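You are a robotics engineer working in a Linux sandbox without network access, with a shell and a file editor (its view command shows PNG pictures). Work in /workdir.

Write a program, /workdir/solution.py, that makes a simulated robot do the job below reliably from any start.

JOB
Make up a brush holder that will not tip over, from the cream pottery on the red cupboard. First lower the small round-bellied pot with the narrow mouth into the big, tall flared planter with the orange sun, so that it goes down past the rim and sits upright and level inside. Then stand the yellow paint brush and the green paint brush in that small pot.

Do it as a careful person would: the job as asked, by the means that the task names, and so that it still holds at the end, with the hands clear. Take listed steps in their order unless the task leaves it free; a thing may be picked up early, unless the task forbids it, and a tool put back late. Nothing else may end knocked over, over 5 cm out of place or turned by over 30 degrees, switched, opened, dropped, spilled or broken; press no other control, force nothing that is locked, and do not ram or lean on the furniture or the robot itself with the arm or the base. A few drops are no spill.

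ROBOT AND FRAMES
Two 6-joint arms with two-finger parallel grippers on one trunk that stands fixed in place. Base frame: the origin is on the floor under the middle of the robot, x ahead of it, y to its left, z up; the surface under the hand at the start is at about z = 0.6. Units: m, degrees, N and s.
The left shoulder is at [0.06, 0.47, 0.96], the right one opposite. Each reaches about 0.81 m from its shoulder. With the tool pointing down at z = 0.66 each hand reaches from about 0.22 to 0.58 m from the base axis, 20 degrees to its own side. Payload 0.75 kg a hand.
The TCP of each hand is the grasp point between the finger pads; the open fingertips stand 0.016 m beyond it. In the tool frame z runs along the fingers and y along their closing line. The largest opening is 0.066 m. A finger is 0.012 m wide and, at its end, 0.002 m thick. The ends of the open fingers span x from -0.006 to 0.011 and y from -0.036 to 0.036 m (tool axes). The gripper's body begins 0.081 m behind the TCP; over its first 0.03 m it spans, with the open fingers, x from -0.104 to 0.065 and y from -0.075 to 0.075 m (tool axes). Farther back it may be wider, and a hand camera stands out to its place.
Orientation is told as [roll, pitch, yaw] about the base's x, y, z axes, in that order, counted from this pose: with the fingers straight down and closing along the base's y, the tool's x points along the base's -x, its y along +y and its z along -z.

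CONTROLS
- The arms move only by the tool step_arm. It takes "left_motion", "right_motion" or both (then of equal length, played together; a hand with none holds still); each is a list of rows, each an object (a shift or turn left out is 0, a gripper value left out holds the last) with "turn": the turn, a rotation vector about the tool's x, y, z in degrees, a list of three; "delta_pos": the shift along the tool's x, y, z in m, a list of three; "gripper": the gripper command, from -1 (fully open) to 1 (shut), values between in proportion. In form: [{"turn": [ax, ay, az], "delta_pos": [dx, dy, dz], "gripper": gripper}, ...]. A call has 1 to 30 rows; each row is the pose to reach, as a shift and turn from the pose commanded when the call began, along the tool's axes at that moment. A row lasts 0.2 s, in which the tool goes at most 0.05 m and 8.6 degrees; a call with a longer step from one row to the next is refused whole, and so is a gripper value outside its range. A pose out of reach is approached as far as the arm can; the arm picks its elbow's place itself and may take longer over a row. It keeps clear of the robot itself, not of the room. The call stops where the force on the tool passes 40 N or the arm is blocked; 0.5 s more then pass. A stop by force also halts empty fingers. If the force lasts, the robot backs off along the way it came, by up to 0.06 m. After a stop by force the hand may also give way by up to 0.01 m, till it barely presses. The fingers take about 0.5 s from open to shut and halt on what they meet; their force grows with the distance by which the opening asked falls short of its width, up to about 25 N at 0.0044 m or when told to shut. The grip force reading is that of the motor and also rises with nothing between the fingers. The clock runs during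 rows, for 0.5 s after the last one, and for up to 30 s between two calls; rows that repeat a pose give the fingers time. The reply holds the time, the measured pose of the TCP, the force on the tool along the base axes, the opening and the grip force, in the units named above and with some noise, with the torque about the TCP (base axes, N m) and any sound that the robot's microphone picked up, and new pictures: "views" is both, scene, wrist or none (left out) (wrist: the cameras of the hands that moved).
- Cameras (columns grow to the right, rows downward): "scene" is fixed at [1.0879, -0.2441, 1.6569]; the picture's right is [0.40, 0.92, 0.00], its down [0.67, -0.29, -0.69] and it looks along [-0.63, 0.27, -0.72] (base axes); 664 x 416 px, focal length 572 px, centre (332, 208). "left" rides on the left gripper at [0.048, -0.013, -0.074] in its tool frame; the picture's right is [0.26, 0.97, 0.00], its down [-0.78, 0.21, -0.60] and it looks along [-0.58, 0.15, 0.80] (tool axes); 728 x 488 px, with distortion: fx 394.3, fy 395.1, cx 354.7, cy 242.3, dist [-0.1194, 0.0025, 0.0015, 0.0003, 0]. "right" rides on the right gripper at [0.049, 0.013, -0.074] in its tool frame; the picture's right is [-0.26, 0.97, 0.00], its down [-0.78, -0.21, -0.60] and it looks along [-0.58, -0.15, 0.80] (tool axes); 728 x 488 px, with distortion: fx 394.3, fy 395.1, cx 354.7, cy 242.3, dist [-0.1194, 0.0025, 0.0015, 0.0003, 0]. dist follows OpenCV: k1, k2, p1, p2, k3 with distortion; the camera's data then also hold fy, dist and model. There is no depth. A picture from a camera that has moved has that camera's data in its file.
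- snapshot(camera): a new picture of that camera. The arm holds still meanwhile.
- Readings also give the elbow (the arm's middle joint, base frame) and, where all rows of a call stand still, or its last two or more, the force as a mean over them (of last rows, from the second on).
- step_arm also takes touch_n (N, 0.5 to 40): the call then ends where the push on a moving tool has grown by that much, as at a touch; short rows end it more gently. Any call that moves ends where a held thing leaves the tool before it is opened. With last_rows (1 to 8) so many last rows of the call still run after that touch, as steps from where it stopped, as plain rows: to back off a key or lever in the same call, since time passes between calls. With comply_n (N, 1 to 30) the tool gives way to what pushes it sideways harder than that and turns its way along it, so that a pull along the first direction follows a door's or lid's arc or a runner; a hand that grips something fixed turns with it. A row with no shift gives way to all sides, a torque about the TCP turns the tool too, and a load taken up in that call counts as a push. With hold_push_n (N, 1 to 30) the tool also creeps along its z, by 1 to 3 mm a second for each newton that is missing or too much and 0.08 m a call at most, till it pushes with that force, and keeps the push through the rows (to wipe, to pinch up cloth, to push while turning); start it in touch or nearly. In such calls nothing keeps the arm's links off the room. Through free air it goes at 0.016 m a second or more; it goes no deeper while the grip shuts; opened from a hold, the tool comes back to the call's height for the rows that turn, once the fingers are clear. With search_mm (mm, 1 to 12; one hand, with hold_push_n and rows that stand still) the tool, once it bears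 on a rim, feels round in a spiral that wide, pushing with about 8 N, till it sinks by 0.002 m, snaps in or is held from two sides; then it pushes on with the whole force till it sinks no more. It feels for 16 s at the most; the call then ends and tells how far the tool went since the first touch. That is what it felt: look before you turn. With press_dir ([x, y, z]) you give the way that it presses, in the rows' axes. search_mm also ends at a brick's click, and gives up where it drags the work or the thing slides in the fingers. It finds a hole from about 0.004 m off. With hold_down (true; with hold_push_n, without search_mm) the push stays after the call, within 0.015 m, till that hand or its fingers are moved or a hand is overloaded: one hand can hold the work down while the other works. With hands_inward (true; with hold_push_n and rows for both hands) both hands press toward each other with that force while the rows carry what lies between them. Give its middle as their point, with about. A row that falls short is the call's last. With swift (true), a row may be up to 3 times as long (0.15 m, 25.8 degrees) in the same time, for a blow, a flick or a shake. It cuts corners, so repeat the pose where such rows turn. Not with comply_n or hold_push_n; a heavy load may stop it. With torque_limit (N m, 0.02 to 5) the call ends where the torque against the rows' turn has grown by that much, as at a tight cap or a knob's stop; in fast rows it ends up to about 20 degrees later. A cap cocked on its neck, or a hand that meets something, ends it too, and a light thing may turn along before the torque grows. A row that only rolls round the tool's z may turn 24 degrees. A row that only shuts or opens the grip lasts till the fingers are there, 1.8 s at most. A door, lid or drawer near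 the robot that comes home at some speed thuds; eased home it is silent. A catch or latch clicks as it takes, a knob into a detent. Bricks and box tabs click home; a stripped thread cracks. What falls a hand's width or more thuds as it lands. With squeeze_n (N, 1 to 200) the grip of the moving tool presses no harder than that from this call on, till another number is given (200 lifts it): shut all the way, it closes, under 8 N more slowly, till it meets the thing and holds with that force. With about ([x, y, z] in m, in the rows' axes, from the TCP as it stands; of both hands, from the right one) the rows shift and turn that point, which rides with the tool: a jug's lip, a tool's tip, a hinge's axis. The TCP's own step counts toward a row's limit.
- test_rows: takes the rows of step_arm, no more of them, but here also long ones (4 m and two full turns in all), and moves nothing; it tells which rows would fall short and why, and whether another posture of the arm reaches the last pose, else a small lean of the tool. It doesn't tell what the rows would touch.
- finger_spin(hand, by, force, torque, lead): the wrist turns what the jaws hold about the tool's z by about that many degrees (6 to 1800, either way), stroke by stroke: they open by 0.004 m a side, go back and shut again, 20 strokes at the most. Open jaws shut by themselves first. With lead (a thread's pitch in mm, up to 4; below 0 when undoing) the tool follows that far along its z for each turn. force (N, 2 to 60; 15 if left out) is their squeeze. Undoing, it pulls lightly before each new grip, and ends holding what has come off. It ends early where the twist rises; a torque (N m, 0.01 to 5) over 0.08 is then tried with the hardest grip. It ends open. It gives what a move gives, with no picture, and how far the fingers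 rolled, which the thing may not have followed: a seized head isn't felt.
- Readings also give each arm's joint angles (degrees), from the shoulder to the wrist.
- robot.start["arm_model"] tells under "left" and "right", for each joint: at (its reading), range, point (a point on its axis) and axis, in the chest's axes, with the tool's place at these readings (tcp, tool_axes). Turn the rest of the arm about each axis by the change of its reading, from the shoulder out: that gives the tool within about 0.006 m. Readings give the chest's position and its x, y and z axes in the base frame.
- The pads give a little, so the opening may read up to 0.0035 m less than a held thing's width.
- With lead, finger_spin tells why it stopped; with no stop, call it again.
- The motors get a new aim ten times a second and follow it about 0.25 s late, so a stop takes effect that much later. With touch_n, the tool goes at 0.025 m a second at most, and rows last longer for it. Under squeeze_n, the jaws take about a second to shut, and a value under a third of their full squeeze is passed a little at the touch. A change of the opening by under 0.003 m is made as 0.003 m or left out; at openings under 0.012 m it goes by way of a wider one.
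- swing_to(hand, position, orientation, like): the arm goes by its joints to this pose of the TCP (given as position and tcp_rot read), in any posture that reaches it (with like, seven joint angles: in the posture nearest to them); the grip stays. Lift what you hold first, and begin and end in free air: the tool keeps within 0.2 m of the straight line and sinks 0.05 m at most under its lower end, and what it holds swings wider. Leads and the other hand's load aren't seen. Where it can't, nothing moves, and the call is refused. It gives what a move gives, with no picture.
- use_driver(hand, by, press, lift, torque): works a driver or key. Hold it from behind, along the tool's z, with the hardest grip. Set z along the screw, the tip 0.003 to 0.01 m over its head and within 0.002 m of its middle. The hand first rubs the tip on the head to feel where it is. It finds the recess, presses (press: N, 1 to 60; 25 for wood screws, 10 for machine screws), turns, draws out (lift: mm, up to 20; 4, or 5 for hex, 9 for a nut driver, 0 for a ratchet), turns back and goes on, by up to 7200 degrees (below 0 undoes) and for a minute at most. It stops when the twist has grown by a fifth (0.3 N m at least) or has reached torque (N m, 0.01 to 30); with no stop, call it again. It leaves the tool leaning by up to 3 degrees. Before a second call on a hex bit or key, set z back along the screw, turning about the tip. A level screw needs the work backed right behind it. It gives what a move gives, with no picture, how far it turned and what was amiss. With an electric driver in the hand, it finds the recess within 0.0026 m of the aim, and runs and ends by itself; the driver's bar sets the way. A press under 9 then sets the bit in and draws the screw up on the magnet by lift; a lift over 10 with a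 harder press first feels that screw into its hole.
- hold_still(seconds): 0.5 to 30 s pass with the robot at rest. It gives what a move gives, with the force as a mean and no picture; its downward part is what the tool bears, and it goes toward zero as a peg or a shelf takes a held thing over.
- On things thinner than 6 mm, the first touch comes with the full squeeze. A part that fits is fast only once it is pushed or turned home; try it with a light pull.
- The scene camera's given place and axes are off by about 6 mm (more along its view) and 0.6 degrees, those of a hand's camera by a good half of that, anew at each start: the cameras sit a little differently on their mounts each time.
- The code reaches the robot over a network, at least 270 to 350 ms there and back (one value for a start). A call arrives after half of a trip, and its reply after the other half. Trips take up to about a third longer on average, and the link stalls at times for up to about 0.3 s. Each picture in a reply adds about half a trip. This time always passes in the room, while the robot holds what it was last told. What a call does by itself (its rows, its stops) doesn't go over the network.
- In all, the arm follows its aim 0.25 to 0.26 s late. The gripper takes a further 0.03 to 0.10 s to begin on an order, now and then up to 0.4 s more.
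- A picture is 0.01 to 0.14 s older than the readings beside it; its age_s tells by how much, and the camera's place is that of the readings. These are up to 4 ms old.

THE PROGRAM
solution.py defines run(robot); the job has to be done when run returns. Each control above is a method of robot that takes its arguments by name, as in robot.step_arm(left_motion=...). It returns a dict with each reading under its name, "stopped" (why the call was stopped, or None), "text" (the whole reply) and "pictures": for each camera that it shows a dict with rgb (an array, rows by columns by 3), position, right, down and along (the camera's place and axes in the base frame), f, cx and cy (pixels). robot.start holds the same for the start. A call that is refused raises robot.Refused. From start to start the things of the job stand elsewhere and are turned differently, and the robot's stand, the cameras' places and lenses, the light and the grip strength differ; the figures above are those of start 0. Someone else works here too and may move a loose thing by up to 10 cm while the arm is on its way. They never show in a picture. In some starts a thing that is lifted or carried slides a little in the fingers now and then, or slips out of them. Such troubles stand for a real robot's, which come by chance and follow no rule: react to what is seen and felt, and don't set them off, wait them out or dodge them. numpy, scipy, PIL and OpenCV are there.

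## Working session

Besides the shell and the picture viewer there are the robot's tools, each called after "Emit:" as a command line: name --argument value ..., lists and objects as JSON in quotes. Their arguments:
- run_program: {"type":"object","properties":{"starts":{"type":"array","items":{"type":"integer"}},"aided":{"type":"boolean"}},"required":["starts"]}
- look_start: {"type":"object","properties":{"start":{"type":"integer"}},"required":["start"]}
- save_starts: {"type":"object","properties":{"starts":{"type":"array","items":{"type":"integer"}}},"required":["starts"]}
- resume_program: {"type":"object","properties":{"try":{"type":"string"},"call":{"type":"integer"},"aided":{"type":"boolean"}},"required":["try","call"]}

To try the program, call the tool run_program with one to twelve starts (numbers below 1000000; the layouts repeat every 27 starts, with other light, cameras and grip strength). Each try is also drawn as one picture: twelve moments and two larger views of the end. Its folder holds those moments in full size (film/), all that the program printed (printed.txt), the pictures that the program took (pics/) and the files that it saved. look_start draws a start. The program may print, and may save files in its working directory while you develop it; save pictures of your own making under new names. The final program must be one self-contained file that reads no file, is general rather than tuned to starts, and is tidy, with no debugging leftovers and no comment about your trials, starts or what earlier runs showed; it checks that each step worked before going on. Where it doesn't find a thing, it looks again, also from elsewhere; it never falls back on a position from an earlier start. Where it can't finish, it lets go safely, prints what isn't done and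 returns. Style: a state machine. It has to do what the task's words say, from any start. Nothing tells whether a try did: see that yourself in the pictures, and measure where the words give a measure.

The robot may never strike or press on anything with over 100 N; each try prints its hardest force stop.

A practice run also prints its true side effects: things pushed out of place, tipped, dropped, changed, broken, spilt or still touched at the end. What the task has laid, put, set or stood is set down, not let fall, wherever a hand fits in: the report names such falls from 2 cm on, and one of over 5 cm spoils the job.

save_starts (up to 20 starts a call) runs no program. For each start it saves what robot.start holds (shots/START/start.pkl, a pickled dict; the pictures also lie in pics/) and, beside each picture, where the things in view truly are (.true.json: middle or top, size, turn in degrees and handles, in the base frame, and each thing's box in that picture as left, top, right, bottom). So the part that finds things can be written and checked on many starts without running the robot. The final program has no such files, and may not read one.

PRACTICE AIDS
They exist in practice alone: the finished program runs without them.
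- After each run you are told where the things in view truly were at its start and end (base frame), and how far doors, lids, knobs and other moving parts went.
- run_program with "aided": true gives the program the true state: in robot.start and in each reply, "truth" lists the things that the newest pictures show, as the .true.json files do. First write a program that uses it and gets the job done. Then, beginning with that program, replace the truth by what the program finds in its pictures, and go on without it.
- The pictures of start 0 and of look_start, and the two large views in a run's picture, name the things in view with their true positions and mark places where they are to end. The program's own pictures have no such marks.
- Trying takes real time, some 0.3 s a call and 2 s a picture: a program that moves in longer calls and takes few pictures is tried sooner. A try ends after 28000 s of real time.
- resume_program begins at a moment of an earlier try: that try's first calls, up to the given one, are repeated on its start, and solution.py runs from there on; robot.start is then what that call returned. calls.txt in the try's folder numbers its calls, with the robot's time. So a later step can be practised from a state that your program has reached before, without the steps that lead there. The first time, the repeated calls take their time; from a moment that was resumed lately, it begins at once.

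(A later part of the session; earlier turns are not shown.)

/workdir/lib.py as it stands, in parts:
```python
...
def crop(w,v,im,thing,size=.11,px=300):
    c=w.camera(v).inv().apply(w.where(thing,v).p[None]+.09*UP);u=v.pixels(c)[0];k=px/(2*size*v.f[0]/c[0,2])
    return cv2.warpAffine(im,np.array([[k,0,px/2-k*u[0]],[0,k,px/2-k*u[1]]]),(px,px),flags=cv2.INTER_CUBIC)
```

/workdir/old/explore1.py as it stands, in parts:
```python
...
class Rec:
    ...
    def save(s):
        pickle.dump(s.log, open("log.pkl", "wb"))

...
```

Emit:
run_program --starts '[336,337,338,339,340,341,342,343,344,345,346,347]'

```text
start 336: the program ran to its end; ended at 329 s after 120 calls; force stops 0; side effects: none; picture: runs/031_start336/film.png
truly, at the start (base frame, m): sun pinch pot middle [0.484, 0.05, 0.641], turned -53.0 degrees; sun planter top [0.4, 0.17, 0.607], turned -53.0 degrees; paint brush middle [0.366, -0.045, 0.604], turned -37.0 degrees; sun cup top [0.484, 0.05, 0.607], turned -53.0 degrees; paint brush middle [0.546, 0.168, 0.604], turned -49.0 degrees; envelope pack middle [0.535, 0.354, 1.024], turned -45.0 degrees; saucer middle [0.689, 0.251, 1.03], turned -53.0 degrees; voucher stand middle [0.59, 0.416, 1.105], turned -45.0 degrees; striped mug middle [0.439, 0.495, 1.051], turned -45.0 degrees; sun planter middle [0.4, 0.17, 0.657], turned -53.0 degrees; cream bud vase middle [0.689, 0.251, 1.078], turned -53.0 degrees; candle holder middle [0.771, 0.17, 1.039], turned -45.0 degrees; key bunch middle [0.218, 0.198, 0.61], turned -25.0 degrees; rota sheet middle [0.209, 0.191, 0.601], its own corners [[0.095, 0.257, 0.601], [0.116, 0.099, 0.6], [0.324, 0.126, 0.605], [0.303, 0.284, 0.6]], 100% lying open; sun bowl middle [0.591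, -0.054, 0.636], turned -65.0 degrees
truly, at the end (base frame, m): sun pinch pot middle [0.377, 0.145, 0.648], turned -163.0 degrees; sun planter top [0.376, 0.147, 0.607], turned -65.0 degrees; paint brush middle [0.348, 0.138, 0.689], turned -166.0 degrees; sun cup top [0.377, 0.145, 0.614], turned -163.0 degrees; paint brush middle [0.394, 0.171, 0.694], turned 82.0 degrees; striped mug middle [0.439, 0.495, 1.051], turned -45.0 degrees; envelope pack middle [0.535, 0.354, 1.024], turned -45.0 degrees; voucher stand middle [0.59, 0.416, 1.105], turned -45.0 degrees; cream bud vase middle [0.689, 0.251, 1.078], turned -53.0 degrees; saucer middle [0.689, 0.251, 1.03], turned -53.0 degrees
truly, parts that move: red cupboard right door turns from 0 (shut) to 110 (open) degrees: 0 at the start, 0 to 0 on the way, 0 at the end
Done: the pot sits in the planter and both brushes stand in it

start 337: the program ran to its end; ended at 266 s after 107 calls; force stops 0; side effects: none; picture: runs/031_start337/film.png
truly, at the start (base frame, m): sun pinch pot middle [0.413, 0.121, 0.641], turned -53.0 degrees; sun planter top [0.309, 0.332, 0.607], turned -132.0 degrees; paint brush middle [0.278, -0.012, 0.604], turned -40.0 degrees; sun cup top [0.413, 0.121, 0.607], turned -53.0 degrees; paint brush middle [0.515, 0.227, 0.604], turned 150.0 degrees; envelope pack middle [0.464, 0.424, 1.024], turned -45.0 degrees; voucher stand middle [0.519, 0.487, 1.105], turned -45.0 degrees; saucer middle [0.618, 0.322, 1.03], turned -53.0 degrees; striped mug middle [0.368, 0.566, 1.051], turned -45.0 degrees; cream bud vase middle [0.618, 0.322, 1.078], turned -53.0 degrees; sun planter middle [0.309, 0.332, 0.657], turned -132.0 degrees; candle holder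 middle [0.7, 0.241, 1.039], turned -45.0 degrees; candle middle [0.7, 0.241, 1.135], turned -45.0 degrees; glazed vase middle [0.254, 0.679, 1.086], turned 88.0 degrees; sun bowl middle [0.52, 0.017, 0.636], turned -65.0 degrees; key bunch middle [0.147, 0.269, 0.61], turned -25.0 degrees
truly, at the end (base frame, m): sun pinch pot middle [0.311, 0.333, 0.648], turned 79.0 degrees; sun planter top [0.309, 0.332, 0.607], turned -132.0 degrees; paint brush middle [0.339, 0.343, 0.689], turned 23.0 degrees; sun cup top [0.311, 0.333, 0.614], turned 79.0 degrees; paint brush middle [0.343, 0.334, 0.692], turned 23.0 degrees; envelope pack middle [0.464, 0.424, 1.024], turned -45.0 degrees; striped mug middle [0.368, 0.566, 1.051], turned -45.0 degrees; voucher stand middle [0.519, 0.487, 1.105], turned -45.0 degrees; glazed vase middle [0.254, 0.679, 1.086], turned 88.0 degrees; cream bud vase middle [0.618, 0.322, 1.078], turned -53.0 degrees; saucer middle [0.618, 0.322, 1.03], turned -53.0 degrees; sun planter middle [0.309, 0.332, 0.656], turned -132.0 degrees
truly, parts that move: red cupboard right door turns from 0 (shut) to 110 (open) degrees: 0 at the start, 0 to 0 on the way, 0 at the end
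Setback: the left arm stopped in row 12 (left hand): the held thing left the tool; the commanded pose is now the measured one
Done: the pot sits in the planter and both brushes stand in it

start 338: the program ran to its end; ended at 263 s after 97 calls; force stops 0; side effects: none; picture: runs/031_start338/film.png
truly, at the start (base frame, m): sun pinch pot middle [0.491, 0.131, 0.641], turned 129.0 degrees; sun planter top [0.384, 0.213, 0.607], turned 44.0 degrees; paint brush middle [0.355, -0.045, 0.604], turned -76.0 degrees; sun cup top [0.491, 0.131, 0.607], turned 129.0 degrees; paint brush middle [0.483, 0.286, 0.604], turned 120.0 degrees; envelope pack middle [0.499, 0.389, 1.024], turned -45.0 degrees; striped mug middle [0.403, 0.53, 1.051], turned -45.0 degrees; voucher stand middle [0.554, 0.451, 1.105], turned -45.0 degrees; saucer middle [0.654, 0.287, 1.03], turned -53.0 degrees; cream bud vase middle [0.654, 0.287, 1.078], turned -53.0 degrees; sun planter middle [0.384, 0.213, 0.657], turned 44.0 degrees; glazed vase middle [0.29, 0.643, 1.086], turned 88.0 degrees; sun bowl middle [0.555, -0.019, 0.636], turned -65.0 degrees; candle holder middle [0.736, 0.205, 1.039], turned -45.0 degrees; key bunch middle [0.183, 0.234, 0.61], turned -25.0 degrees; rota sheet middle [0.174, 0.227, 0.601], its own corners [[0.06, 0.292, 0.601], [0.08, 0.134, 0.6], [0.289, 0.161, 0.605], [0.267, 0.32, 0.6]], 100% lying open
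truly, at the end (base frame, m): sun pinch pot middle [0.355, 0.196, 0.648], turned 162.0 degrees; sun planter top [0.351, 0.199, 0.607], turned 48.0 degrees; paint brush middle [0.358, 0.167, 0.689], turned -86.0 degrees; sun cup top [0.355, 0.196, 0.614], turned 162.0 degrees; paint brush middle [0.348, 0.226, 0.692], turned 122.0 degrees; striped mug middle [0.403, 0.53, 1.051], turned -45.0 degrees; envelope pack middle [0.499, 0.389, 1.024], turned -45.0 degrees; glazed vase middle [0.29, 0.643, 1.086], turned 88.0 degrees; voucher stand middle [0.554, 0.451, 1.105], turned -45.0 degrees; cream bud vase middle [0.654, 0.287, 1.078], turned -53.0 degrees; saucer middle [0.654, 0.287, 1.03], turned -53.0 degrees
truly, parts that move: red cupboard right door turns from 0 (shut) to 110 (open) degrees: 0 at the start, 0 to 0 on the way, 0 at the end
Done: the pot sits in the planter and both brushes stand in it

start 339: the program ran to its end; ended at 212 s after 81 calls; force stops 0; side effects: none; picture: runs/031_start339/film.png
truly, at the start (base frame, m): sun pinch pot middle [0.378, -0.057, 0.641], turned -98.0 degrees; sun planter top [0.454, 0.137, 0.607], turned -5.0 degrees; paint brush middle [0.222, 0.021, 0.604], turned 120.0 degrees; sun cup top [0.378, -0.057, 0.607], turned -98.0 degrees; paint brush middle [0.525, -0.134, 0.604], turned -60.0 degrees; envelope pack middle [0.628, 0.122, 1.024], turned -90.0 degrees; candle holder middle [0.665, -0.175, 1.039], turned -90.0 degrees; sun bowl middle [0.379, -0.206, 0.636], turned -110.0 degrees; saucer middle [0.665, -0.06, 1.03], turned -98.0 degrees; cream bud vase middle [0.665, -0.06, 1.078], turned -98.0 degrees; striped mug middle [0.66, 0.29, 1.051], turned -90.0 degrees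; doodled cup middle [0.32, -0.36, 0.635], turned -98.0 degrees; sun planter middle [0.454, 0.137, 0.657], turned -5.0 degrees; key bunch middle [0.295, 0.236, 0.61], turned -70.0 degrees; rota sheet middle [0.283, 0.237, 0.601], its own corners [[0.249, 0.365, 0.601], [0.152, 0.238, 0.6], [0.318, 0.11, 0.605], [0.415, 0.237, 0.6]], 100% lying open
truly, at the end (base frame, m): sun pinch pot middle [0.457, 0.136, 0.648], turned 1.0 degrees; sun planter top [0.454, 0.137, 0.607], turned -5.0 degrees; paint brush middle [0.483, 0.122, 0.689], turned -30.0 degrees; sun cup top [0.457, 0.136, 0.614], turned 1.0 degrees; paint brush middle [0.426, 0.14, 0.692], turned 152.0 degrees; terracotta cup middle [0.625, -0.408, 1.054], turned -98.0 degrees; striped mug middle [0.66, 0.29, 1.051], turned -90.0 degrees; card pack middle [0.662, -0.294, 1.059], turned -90.0 degrees; glazed vase middle [0.66, 0.45, 1.086], turned 43.0 degrees; card holder middle [0.661, -0.294, 1.072], turned -90.0 degrees; envelope pack middle [0.628, 0.122, 1.024], turned -90.0 degrees; candle middle [0.665, -0.175, 1.135], turned -90.0 degrees; candle holder middle [0.665, -0.175, 1.039], turned -90.0 degrees
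Done: the pot sits in the planter and both brushes stand in it

start 340: the program ran to its end; ended at 185 s after 75 calls; force stops 0; side effects: none; picture: runs/031_start340/film.png
truly, at the start (base frame, m): sun pinch pot middle [0.438, 0.066, 0.641], turned 43.0 degrees; sun planter top [0.365, 0.205, 0.607], turned -53.0 degrees; paint brush middle [0.286, 0.002, 0.604], turned 118.0 degrees; paint brush middle [0.577, 0.164, 0.604], turned 129.0 degrees; envelope pack middle [0.499, 0.389, 1.024], turned -45.0 degrees; voucher stand middle [0.554, 0.451, 1.105], turned -45.0 degrees; saucer middle [0.654, 0.287, 1.03], turned -53.0 degrees; cream bud vase middle [0.654, 0.287, 1.078], turned -53.0 degrees; sun planter middle [0.365, 0.205, 0.657], turned -53.0 degrees; candle holder middle [0.735, 0.205, 1.039], turned -45.0 degrees; sun bowl middle [0.555, -0.019, 0.636], turned -65.0 degrees; key bunch middle [0.183, 0.234, 0.61], turned -25.0 degrees; rota sheet middle [0.174, 0.227, 0.601], its own corners [[0.059, 0.292, 0.601], [0.08, 0.134, 0.6], [0.288, 0.161, 0.605], [0.267, 0.32, 0.6]], 100% lying open; candle middle [0.735, 0.205, 1.135], turned -45.0 degrees
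truly, at the end (base frame, m): sun pinch pot middle [0.368, 0.204, 0.648], turned 95.0 degrees; sun planter top [0.365, 0.205, 0.607], turned -53.0 degrees; paint brush middle [0.346, 0.225, 0.689], turned 133.0 degrees; sun cup top [0.368, 0.204, 0.614], turned 95.0 degrees; paint brush middle [0.394, 0.189, 0.692], turned -8.0 degrees; envelope pack middle [0.499, 0.389, 1.024], turned -45.0 degrees; voucher stand middle [0.554, 0.451, 1.105], turned -45.0 degrees; cream bud vase middle [0.654, 0.287, 1.078], turned -53.0 degrees; saucer middle [0.654, 0.287, 1.03], turned -53.0 degrees
truly, parts that move: red cupboard right door turns from 0 (shut) to 110 (open) degrees: 0 at the start, 0 to 0 on the way, 0 at the end
Done: the pot sits in the planter and both brushes stand in it

start 341: the program ran to its end; ended at 227 s after 93 calls; force stops 0; side effects: none; picture: runs/031_start341/film.png
truly, at the start (base frame, m): sun pinch pot middle [0.413, 0.121, 0.641], turned -53.0 degrees; sun planter top [0.359, 0.305, 0.607], turned -124.0 degrees; paint brush middle [0.277, 0.042, 0.604], turned 125.0 degrees; sun cup top [0.413, 0.121, 0.607], turned -53.0 degrees; paint brush middle [0.547, 0.209, 0.604], turned -21.0 degrees; envelope pack middle [0.464, 0.424, 1.024], turned -45.0 degrees; striped mug middle [0.368, 0.565, 1.051], turned -45.0 degrees; voucher stand middle [0.519, 0.487, 1.105], turned -45.0 degrees; sun planter middle [0.359, 0.305, 0.657], turned -124.0 degrees; saucer middle [0.618, 0.322, 1.03], turned -53.0 degrees; cream bud vase middle [0.618, 0.322, 1.078], turned -53.0 degrees; key bunch middle [0.148, 0.269, 0.61], turned -25.0 degrees; sun bowl middle [0.52, 0.017, 0.636], turned -65.0 degrees;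 rota sheet middle [0.139, 0.262, 0.601], its own corners [[0.024, 0.328, 0.601], [0.045, 0.169, 0.6], [0.253, 0.197, 0.605], [0.232, 0.355, 0.6]], 100% lying open; candle holder middle [0.7, 0.24, 1.039], turned -45.0 degrees; doodled cup middle [0.587, -0.134, 0.635], turned -53.0 degrees
truly, at the end (base frame, m): sun pinch pot middle [0.363, 0.305, 0.648], turned 36.0 degrees; sun planter top [0.359, 0.305, 0.607], turned -124.0 degrees; paint brush middle [0.337, 0.319, 0.689], turned 152.0 degrees; sun cup top [0.363, 0.305, 0.614], turned 36.0 degrees; paint brush middle [0.393, 0.297, 0.692], turned 3.0 degrees; envelope pack middle [0.464, 0.424, 1.024], turned -45.0 degrees; striped mug middle [0.368, 0.565, 1.051], turned -45.0 degrees; voucher stand middle [0.519, 0.487, 1.105], turned -45.0 degrees; cream bud vase middle [0.618, 0.322, 1.078], turned -53.0 degrees; saucer middle [0.618, 0.322, 1.03], turned -53.0 degrees; sun planter middle [0.359, 0.305, 0.656], turned -124.0 degrees
truly, parts that move: red cupboard right door turns from 0 (shut) to 110 (open) degrees: 0 at the start, 0 to 0 on the way, 0 at the end
Done: the pot sits in the planter and both brushes stand in it

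start 342: the program ran to its end; ended at 289 s after 117 calls; force stops 0; side effects: none; picture: runs/031_start342/film.png
truly, at the start (base frame, m): sun pinch pot middle [0.454, 0.159, 0.641], turned -43.0 degrees; sun planter top [0.33, 0.241, 0.607], turned -53.0 degrees; paint brush middle [0.398, -0.037, 0.604], turned -58.0 degrees; paint brush middle [0.528, 0.23, 0.604], turned -37.0 degrees; envelope pack middle [0.464, 0.424, 1.024], turned -45.0 degrees; sun planter middle [0.33, 0.241, 0.657], turned -53.0 degrees; striped mug middle [0.368, 0.566, 1.051], turned -45.0 degrees; saucer middle [0.618, 0.322, 1.03], turned -53.0 degrees; voucher stand middle [0.519, 0.487, 1.105], turned -45.0 degrees; cream bud vase middle [0.618, 0.322, 1.078], turned -53.0 degrees; sun bowl middle [0.52, 0.017, 0.636], turned -65.0 degrees; key bunch middle [0.147, 0.269, 0.61], turned -25.0 degrees; rota sheet middle [0.139, 0.262, 0.601], its own corners [[0.024, 0.328, 0.601], [0.045, 0.169, 0.6], [0.253, 0.197, 0.605], [0.232, 0.355, 0.6]], 100% lying open; candle holder middle [0.7, 0.241, 1.039], turned -45.0 degrees; doodled cup middle [0.587, -0.134, 0.635], turned -53.0 degrees; glazed vase middle [0.254, 0.679, 1.086], turned 88.0 degrees
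truly, at the end (base frame, m): sun pinch pot middle [0.333, 0.239, 0.648], turned 6.0 degrees; sun planter top [0.33, 0.241, 0.607], turned -53.0 degrees; paint brush middle [0.363, 0.239, 0.69], turned 4.0 degrees; sun cup top [0.333, 0.239, 0.614], turned 6.0 degrees; paint brush middle [0.362, 0.25, 0.701], turned 4.0 degrees; envelope pack middle [0.464, 0.424, 1.024], turned -45.0 degrees; striped mug middle [0.368, 0.566, 1.051], turned -45.0 degrees; voucher stand middle [0.519, 0.487, 1.105], turned -45.0 degrees; glazed vase middle [0.254, 0.679, 1.086], turned 88.0 degrees; cream bud vase middle [0.618, 0.322, 1.078], turned -53.0 degrees; saucer middle [0.618, 0.322, 1.03], turned -53.0 degrees
truly, parts that move: red cupboard right door turns from 0 (shut) to 110 (open) degrees: 0 at the start, 0 to 0 on the way, 0 at the end
Done: the pot sits in the planter and both brushes stand in it

start 343: the program ran to its end; ended at 221 s after 95 calls; force stops 0; side effects: none; picture: runs/031_start343/film.png
truly, at the start (base frame, m): sun pinch pot middle [0.449, 0.086, 0.641], turned -53.0 degrees; sun planter top [0.365, 0.205, 0.607], turned -53.0 degrees; paint brush middle [0.373, -0.068, 0.604], turned 103.0 degrees; paint brush middle [0.491, 0.263, 0.604], turned -46.0 degrees; envelope pack middle [0.499, 0.389, 1.024], turned -45.0 degrees; sun planter middle [0.365, 0.205, 0.657], turned -53.0 degrees; saucer middle [0.654, 0.287, 1.03], turned -53.0 degrees; cream bud vase middle [0.654, 0.287, 1.078], turned -53.0 degrees; key bunch middle [0.183, 0.234, 0.61], turned -25.0 degrees; rota sheet middle [0.174, 0.227, 0.601], its own corners [[0.059, 0.292, 0.601], [0.08, 0.134, 0.6], [0.288, 0.161, 0.605], [0.267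, 0.32, 0.6]], 100% lying open; candle holder middle [0.735, 0.205, 1.039], turned -45.0 degrees
truly, at the end (base frame, m): sun pinch pot middle [0.368, 0.204, 0.648], turned -2.0 degrees; sun planter top [0.365, 0.205, 0.607], turned -53.0 degrees; paint brush middle [0.397, 0.202, 0.689], turned -4.0 degrees; sun cup top [0.368, 0.204, 0.614], turned -2.0 degrees; paint brush middle [0.338, 0.21, 0.692], turned 150.0 degrees; envelope pack middle [0.499, 0.389, 1.024], turned -45.0 degrees; voucher stand middle [0.554, 0.451, 1.105], turned -45.0 degrees; cream bud vase middle [0.654, 0.287, 1.078], turned -53.0 degrees; saucer middle [0.654, 0.287, 1.03], turned -53.0 degrees
truly, parts that move: red cupboard right door turns from 0 (shut) to 110 (open) degrees: 0 at the start, 0 to 0 on the way, 0 at the end
Done: the pot sits in the planter and both brushes stand in it

start 344: the program ran to its end; ended at 283 s after 119 calls; force stops 0; side effects: none; picture: runs/031_start344/film.png
truly, at the start (base frame, m): sun pinch pot middle [0.401, -0.208, 0.641], turned 88.0 degrees; sun planter top [0.523, 0.015, 0.607], turned -53.0 degrees; paint brush middle [0.237, -0.134, 0.604], turned -81.0 degrees; sun cup top [0.401, -0.208, 0.607], turned 88.0 degrees; paint brush middle [0.56, -0.316, 0.604], turned 78.0 degrees; sun bowl middle [0.429, -0.356, 0.636], turned -110.0 degrees; key bunch middle [0.345, 0.086, 0.61], turned -70.0 degrees; rota sheet middle [0.333, 0.087, 0.601], its own corners [[0.299, 0.215, 0.601], [0.202, 0.088, 0.6], [0.368, -0.04, 0.605], [0.465, 0.087, 0.6]], 100% lying open; doodled cup middle [0.37, -0.51, 0.635], turned -98.0 degrees; sun planter middle [0.523, 0.015, 0.657], turned -53.0 degrees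; candle holder middle [0.715, -0.325, 1.039], turned -90.0 degrees; card pack middle [0.712, -0.443, 1.059], turned -90.0 degrees; card holder middle [0.711, -0.443, 1.072], turned -90.0 degrees; saucer middle [0.715, -0.209, 1.03], turned -98.0 degrees; candle middle [0.715, -0.325, 1.135], turned -90.0 degrees; cream bud vase middle [0.715, -0.209, 1.078], turned -98.0 degrees
truly, at the end (base frame, m): sun pinch pot middle [0.507, 0.032, 0.648], turned 137.0 degrees; sun planter top [0.505, 0.033, 0.607], turned -49.0 degrees; paint brush middle [0.479, 0.02, 0.69], turned -153.0 degrees; sun cup top [0.507, 0.032, 0.614], turned 137.0 degrees; paint brush middle [0.536, 0.024, 0.691], turned 1.0 degrees
Done: the pot sits in the planter and both brushes stand in it

start 345: the program ran to its end; ended at 212 s after 85 calls; force stops 0; side effects: none; picture: runs/031_start345/film.png
truly, at the start (base frame, m): sun pinch pot middle [0.378, -0.307, 0.641], turned -98.0 degrees; sun planter top [0.484, -0.116, 0.607], turned 152.0 degrees; paint brush middle [0.241, -0.406, 0.604], turned 86.0 degrees; sun cup top [0.378, -0.307, 0.607], turned -98.0 degrees; paint brush middle [0.518, -0.371, 0.604], turned -78.0 degrees; envelope pack middle [0.628, -0.128, 1.024], turned -90.0 degrees; sun bowl middle [0.379, -0.456, 0.636], turned -110.0 degrees; candle holder middle [0.665, -0.425, 1.039], turned -90.0 degrees; sun planter middle [0.484, -0.116, 0.657], turned 152.0 degrees; key bunch middle [0.295, -0.014, 0.61], turned -70.0 degrees; rota sheet middle [0.283, -0.013, 0.601], its own corners [[0.249, 0.115, 0.601], [0.152, -0.012, 0.6], [0.318, -0.14, 0.605], [0.415, -0.013, 0.6]], 100% lying open; saucer middle [0.665, -0.309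, 1.03], turned -98.0 degrees; doodled cup middle [0.32, -0.61, 0.635], turned -98.0 degrees; cream bud vase middle [0.665, -0.309, 1.078], turned -98.0 degrees; voucher stand middle [0.711, -0.123, 1.105], turned -90.0 degrees
truly, at the end (base frame, m): sun pinch pot middle [0.484, -0.114, 0.648], turned -139.0 degrees; sun planter top [0.484, -0.116, 0.607], turned 152.0 degrees; paint brush middle [0.493, -0.142, 0.689], turned -72.0 degrees; sun cup top [0.484, -0.114, 0.614], turned -139.0 degrees; paint brush middle [0.469, -0.086, 0.696], turned 148.0 degrees; cream bud vase middle [0.665, -0.309, 1.078], turned -98.0 degrees; saucer middle [0.665, -0.309, 1.03], turned -98.0 degrees; candle holder middle [0.665, -0.425, 1.039], turned -90.0 degrees; candle middle [0.665, -0.425, 1.135], turned -90.0 degrees; glazed vase middle [0.66, 0.2, 1.086], turned 43.0 degrees; envelope pack middle [0.628, -0.128, 1.024], turned -90.0 degrees; card pack middle [0.662, -0.543, 1.059], turned -90.0 degrees
Done: the pot sits in the planter and both brushes stand in it

start 346: the program ran to its end; ended at 240 s after 99 calls; force stops 0; side effects: none; picture: runs/031_start346/film.png
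truly, at the start (base frame, m): sun pinch pot middle [0.413, 0.121, 0.641], turned -53.0 degrees; sun planter top [0.33, 0.241, 0.607], turned -53.0 degrees; paint brush middle [0.403, -0.059, 0.604], turned -34.0 degrees; paint brush middle [0.569, 0.162, 0.604], turned 132.0 degrees; envelope pack middle [0.464, 0.424, 1.024], turned -45.0 degrees; sun planter middle [0.33, 0.241, 0.657], turned -53.0 degrees; sun bowl middle [0.52, 0.017, 0.636], turned -65.0 degrees; striped mug middle [0.368, 0.566, 1.051], turned -45.0 degrees; voucher stand middle [0.519, 0.487, 1.105], turned -45.0 degrees; saucer middle [0.618, 0.322, 1.03], turned -53.0 degrees; doodled cup middle [0.587, -0.134, 0.635], turned -53.0 degrees; cream bud vase middle [0.618, 0.322, 1.078], turned -53.0 degrees; key bunch middle [0.147, 0.269, 0.61], turned -25.0 degrees; rota sheet middle [0.139, 0.262, 0.601], its own corners [[0.024, 0.328, 0.601], [0.045, 0.169, 0.6], [0.253, 0.197, 0.605], [0.232, 0.355, 0.6]], 100% lying open; candle holder middle [0.7, 0.241, 1.039], turned -45.0 degrees; glazed vase middle [0.254, 0.679, 1.086], turned 88.0 degrees
truly, at the end (base frame, m): sun pinch pot middle [0.335, 0.237, 0.648], turned 20.0 degrees; sun planter top [0.33, 0.241, 0.607], turned -53.0 degrees; paint brush middle [0.364, 0.233, 0.689], turned 1.0 degrees; sun cup top [0.335, 0.237, 0.614], turned 20.0 degrees; paint brush middle [0.313, 0.258, 0.69], turned 148.0 degrees; envelope pack middle [0.464, 0.424, 1.024], turned -45.0 degrees; striped mug middle [0.368, 0.566, 1.051], turned -45.0 degrees; voucher stand middle [0.519, 0.487, 1.105], turned -45.0 degrees; glazed vase middle [0.254, 0.679, 1.086], turned 88.0 degrees; cream bud vase middle [0.618, 0.322, 1.078], turned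 -53.0 degrees; saucer middle [0.618, 0.322, 1.03], turned -53.0 degrees; glazed pinch pot middle [0.169, 0.764, 1.051], turned -126.0 degrees; candle middle [0.7, 0.241, 1.135], turned -45.0 degrees; candle holder middle [0.7, 0.241, 1.039], turned -45.0 degrees
truly, parts that move: red cupboard right door turns from 0 (shut) to 110 (open) degrees: 0 at the start, 0 to 0 on the way, 0 at the end
Done: the pot sits in the planter and both brushes stand in it

start 347: the program ran to its end; ended at 212 s after 83 calls; force stops 0; side effects: none; picture: runs/031_start347/film.png
truly, at the start (base frame, m): sun pinch pot middle [0.343, -0.205, 0.641], turned -3.0 degrees; sun planter top [0.502, -0.038, 0.607], turned -116.0 degrees; paint brush middle [0.249, -0.282, 0.604], turned 73.0 degrees; sun cup top [0.343, -0.205, 0.607], turned -3.0 degrees; paint brush middle [0.538, -0.324, 0.604], turned -101.0 degrees; sun bowl middle [0.379, -0.356, 0.636], turned -110.0 degrees; candle holder middle [0.665, -0.325, 1.039], turned -90.0 degrees; envelope pack middle [0.628, -0.028, 1.024], turned -90.0 degrees; key bunch middle [0.295, 0.086, 0.61], turned -70.0 degrees; card pack middle [0.662, -0.443, 1.059], turned -90.0 degrees; card holder middle [0.661, -0.443, 1.072], turned -90.0 degrees; saucer middle [0.665, -0.209, 1.03], turned -98.0 degrees; sun planter middle [0.502, -0.038, 0.657], turned -116.0 degrees; rota sheet middle [0.283, 0.087, 0.601], its own corners [[0.249, 0.215, 0.601], [0.152, 0.088, 0.6], [0.318, -0.04, 0.605], [0.415, 0.087, 0.6]], 100% lying open; doodled cup middle [0.32, -0.51, 0.635], turned -98.0 degrees; candle middle [0.665, -0.325, 1.135], turned -90.0 degrees
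truly, at the end (base frame, m): sun pinch pot middle [0.506, -0.036, 0.648], turned 104.0 degrees; paint brush middle [0.48, -0.023, 0.689], turned 159.0 degrees; sun cup top [0.506, -0.036, 0.614], turned 104.0 degrees; paint brush middle [0.537, -0.028, 0.701], turned -13.0 degrees; candle middle [0.665, -0.325, 1.135], turned -90.0 degrees; candle holder middle [0.665, -0.325, 1.039], turned -90.0 degrees; card pack middle [0.662, -0.443, 1.059], turned -90.0 degrees; glazed vase middle [0.66, 0.3, 1.086], turned 43.0 degrees; card holder middle [0.661, -0.443, 1.072], turned -90.0 degrees; terracotta cup middle [0.625, -0.558, 1.054], turned -98.0 degrees; cream bud vase middle [0.665, -0.209, 1.078], turned -98.0 degrees; saucer middle [0.665, -0.209, 1.03], turned -98.0 degrees
Done: the pot sits in the planter and both brushes stand in it
```

View /workdir/runs/031_start336/film.png

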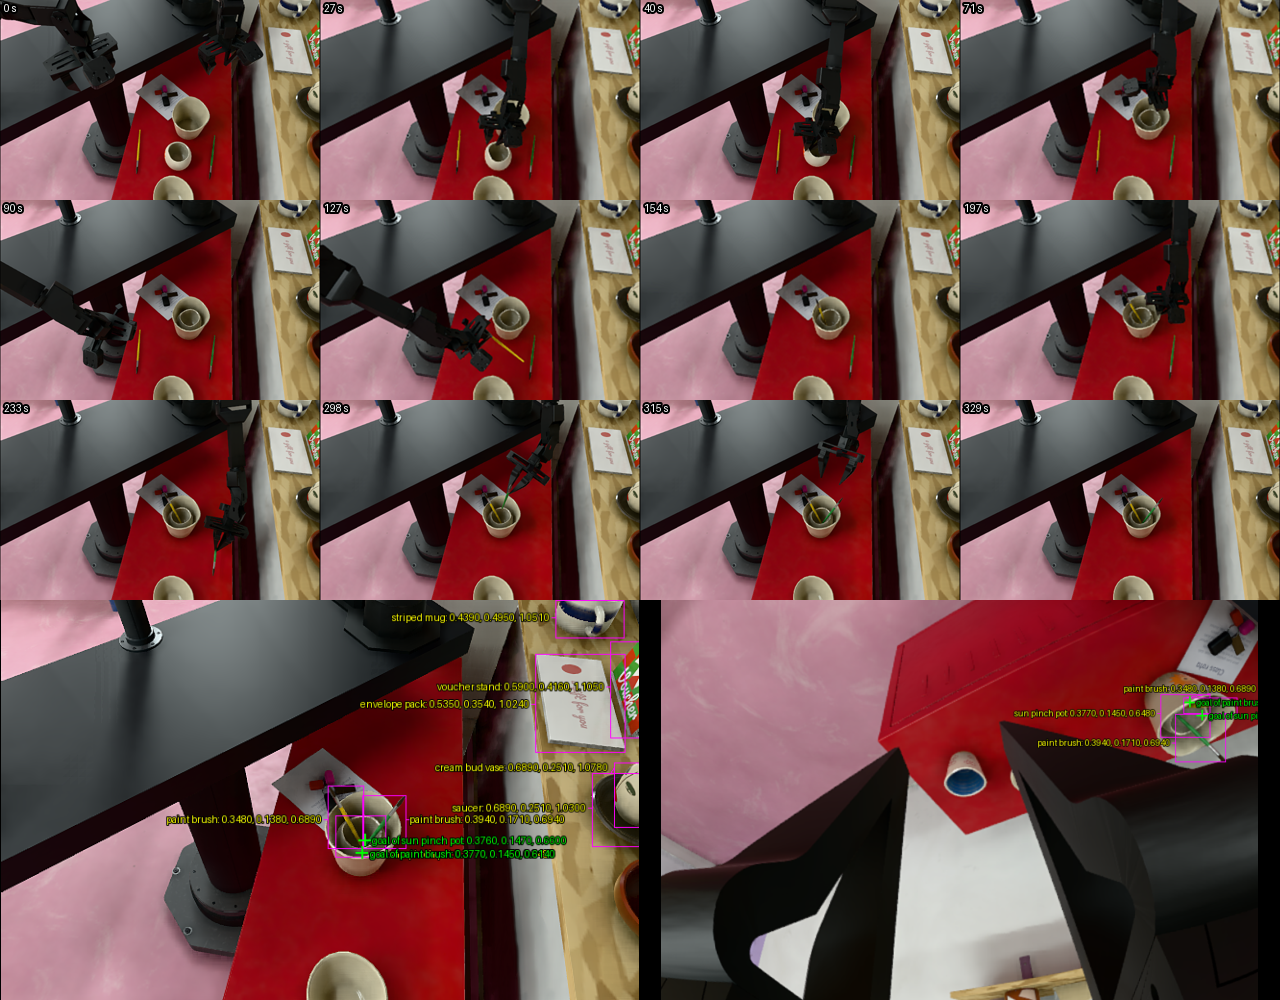

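```bash
cd /workdir; ls runs/031_start336 runs/031_start336/film
```

```text
runs/031_start336:
calls.txt
film
film.png
pics
printed.txt
solution.py

runs/031_start336/film:
00_0s.png
01_27s.png
02_40s.png
03_71s.png
04_90s.png
05_127s.png
06_154s.png
07_197s.png
08_233s.png
09_298s.png
10_315s.png
11_329s.png
```

```bash
cd /workdir && cat > endm.py <<'E'
import sys,glob,re
from PIL import Image, ImageDraw
pre=sys.argv[1]
ds=sorted(glob.glob(f'runs/{pre}_start*'))
W,H=420,300
im=Image.new('RGB',(W*4,H*((len(ds)+3)//4)))
import numpy as np
for i,d in enumerate(ds):
    f=sorted(glob.glob(d+'/film/*.png'))[-1]
    a=Image.open(f).convert('RGB')
    A=np.array(a).astype(int)
    R,G,B=A[...,0],A[...,1],A[...,2]
    m=(G>R*1.15)&(G>B*1.3)&(G>50)
    y=(R>120)&(G>0.7*R)&(G<0.95*R)&(B<0.25*R)
    import cv2
    s=cv2.GaussianBlur(m.astype('f4'),(0,0),18)*cv2.GaussianBlur(y.astype('f4'),(0,0),18)*cv2.GaussianBlur(((R>1.8*G)&(R>1.8*B)).astype('f4'),(0,0),30)**2
    cy,cx=np.unravel_index(s.argmax(),s.shape)
    k=a.width/664
    c=a.crop((int(cx-105*k),int(cy-75*k),int(cx+105*k),int(cy+75*k))).resize((W,H),Image.LANCZOS)
    ImageDraw.Draw(c).text((4,4),d.split('start')[1],fill='yellow')
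    im.paste(c,((i%4)*W,(i//4)*H))
im.save('t.png')
E
python3 endm.py 031
```

```text
(no output)
```

View /workdir/t.png

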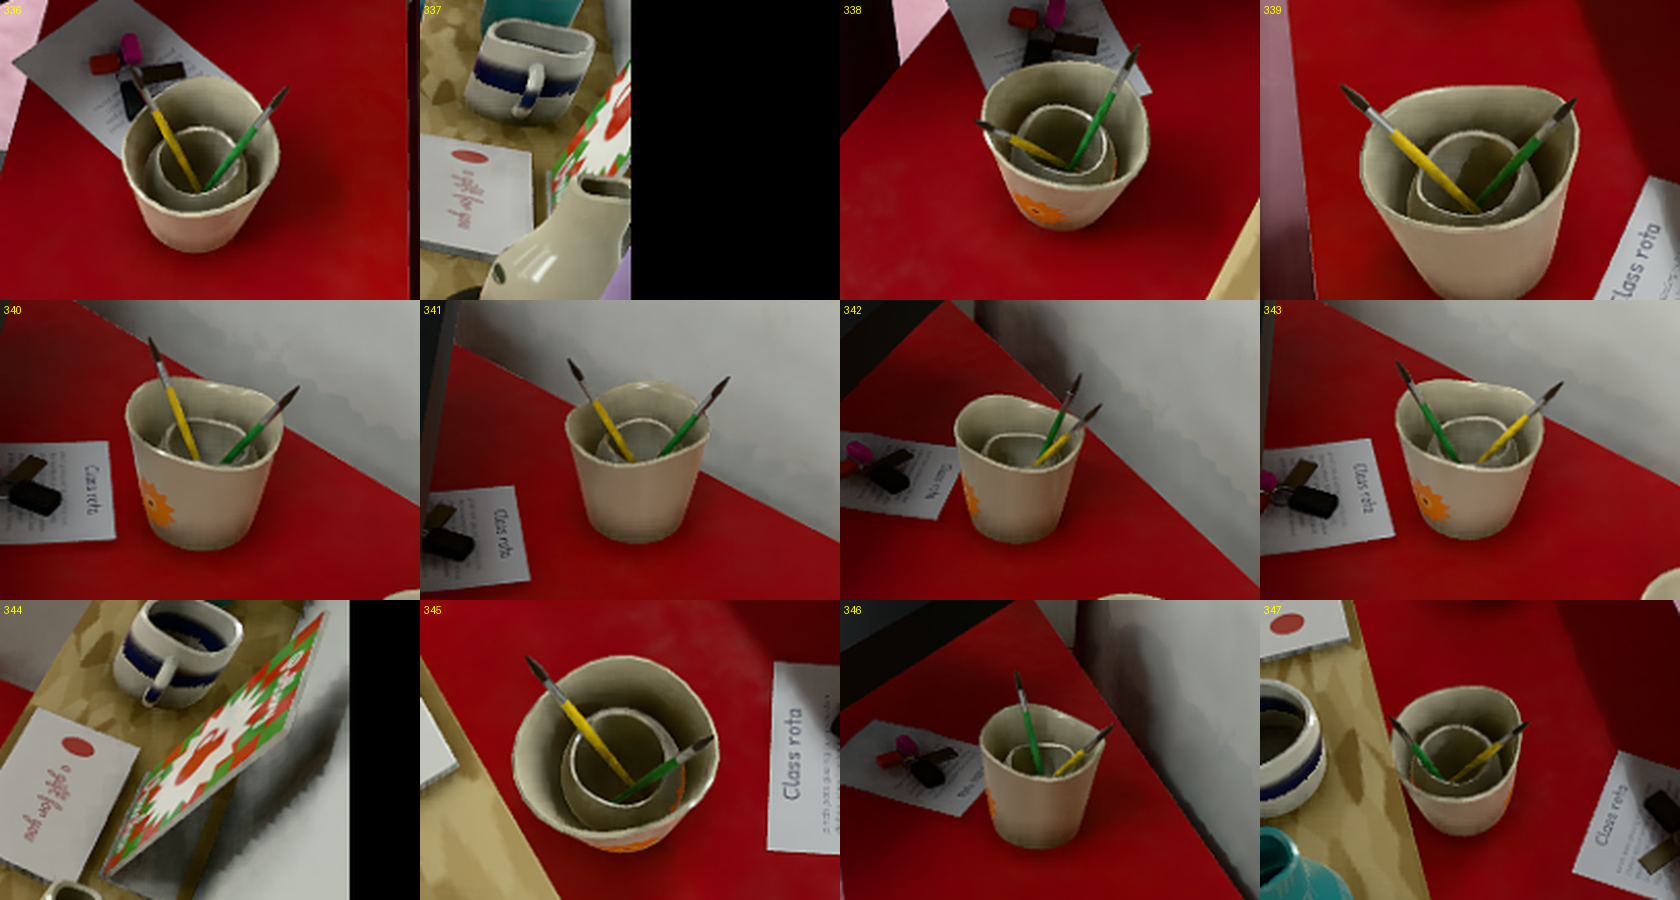

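```bash
cd /workdir && python3 -c "
from PIL import Image
import glob
im=Image.new('RGB',(1328,416))
for i,s in enumerate((337,344)):
    a=Image.open(sorted(glob.glob(f'runs/031_start{s}/film/*.png'))[-1]).convert('RGB').resize((664,416)); im.paste(a,(664*i,0))
im.save('t.png')"
```

```text
(no output)
```

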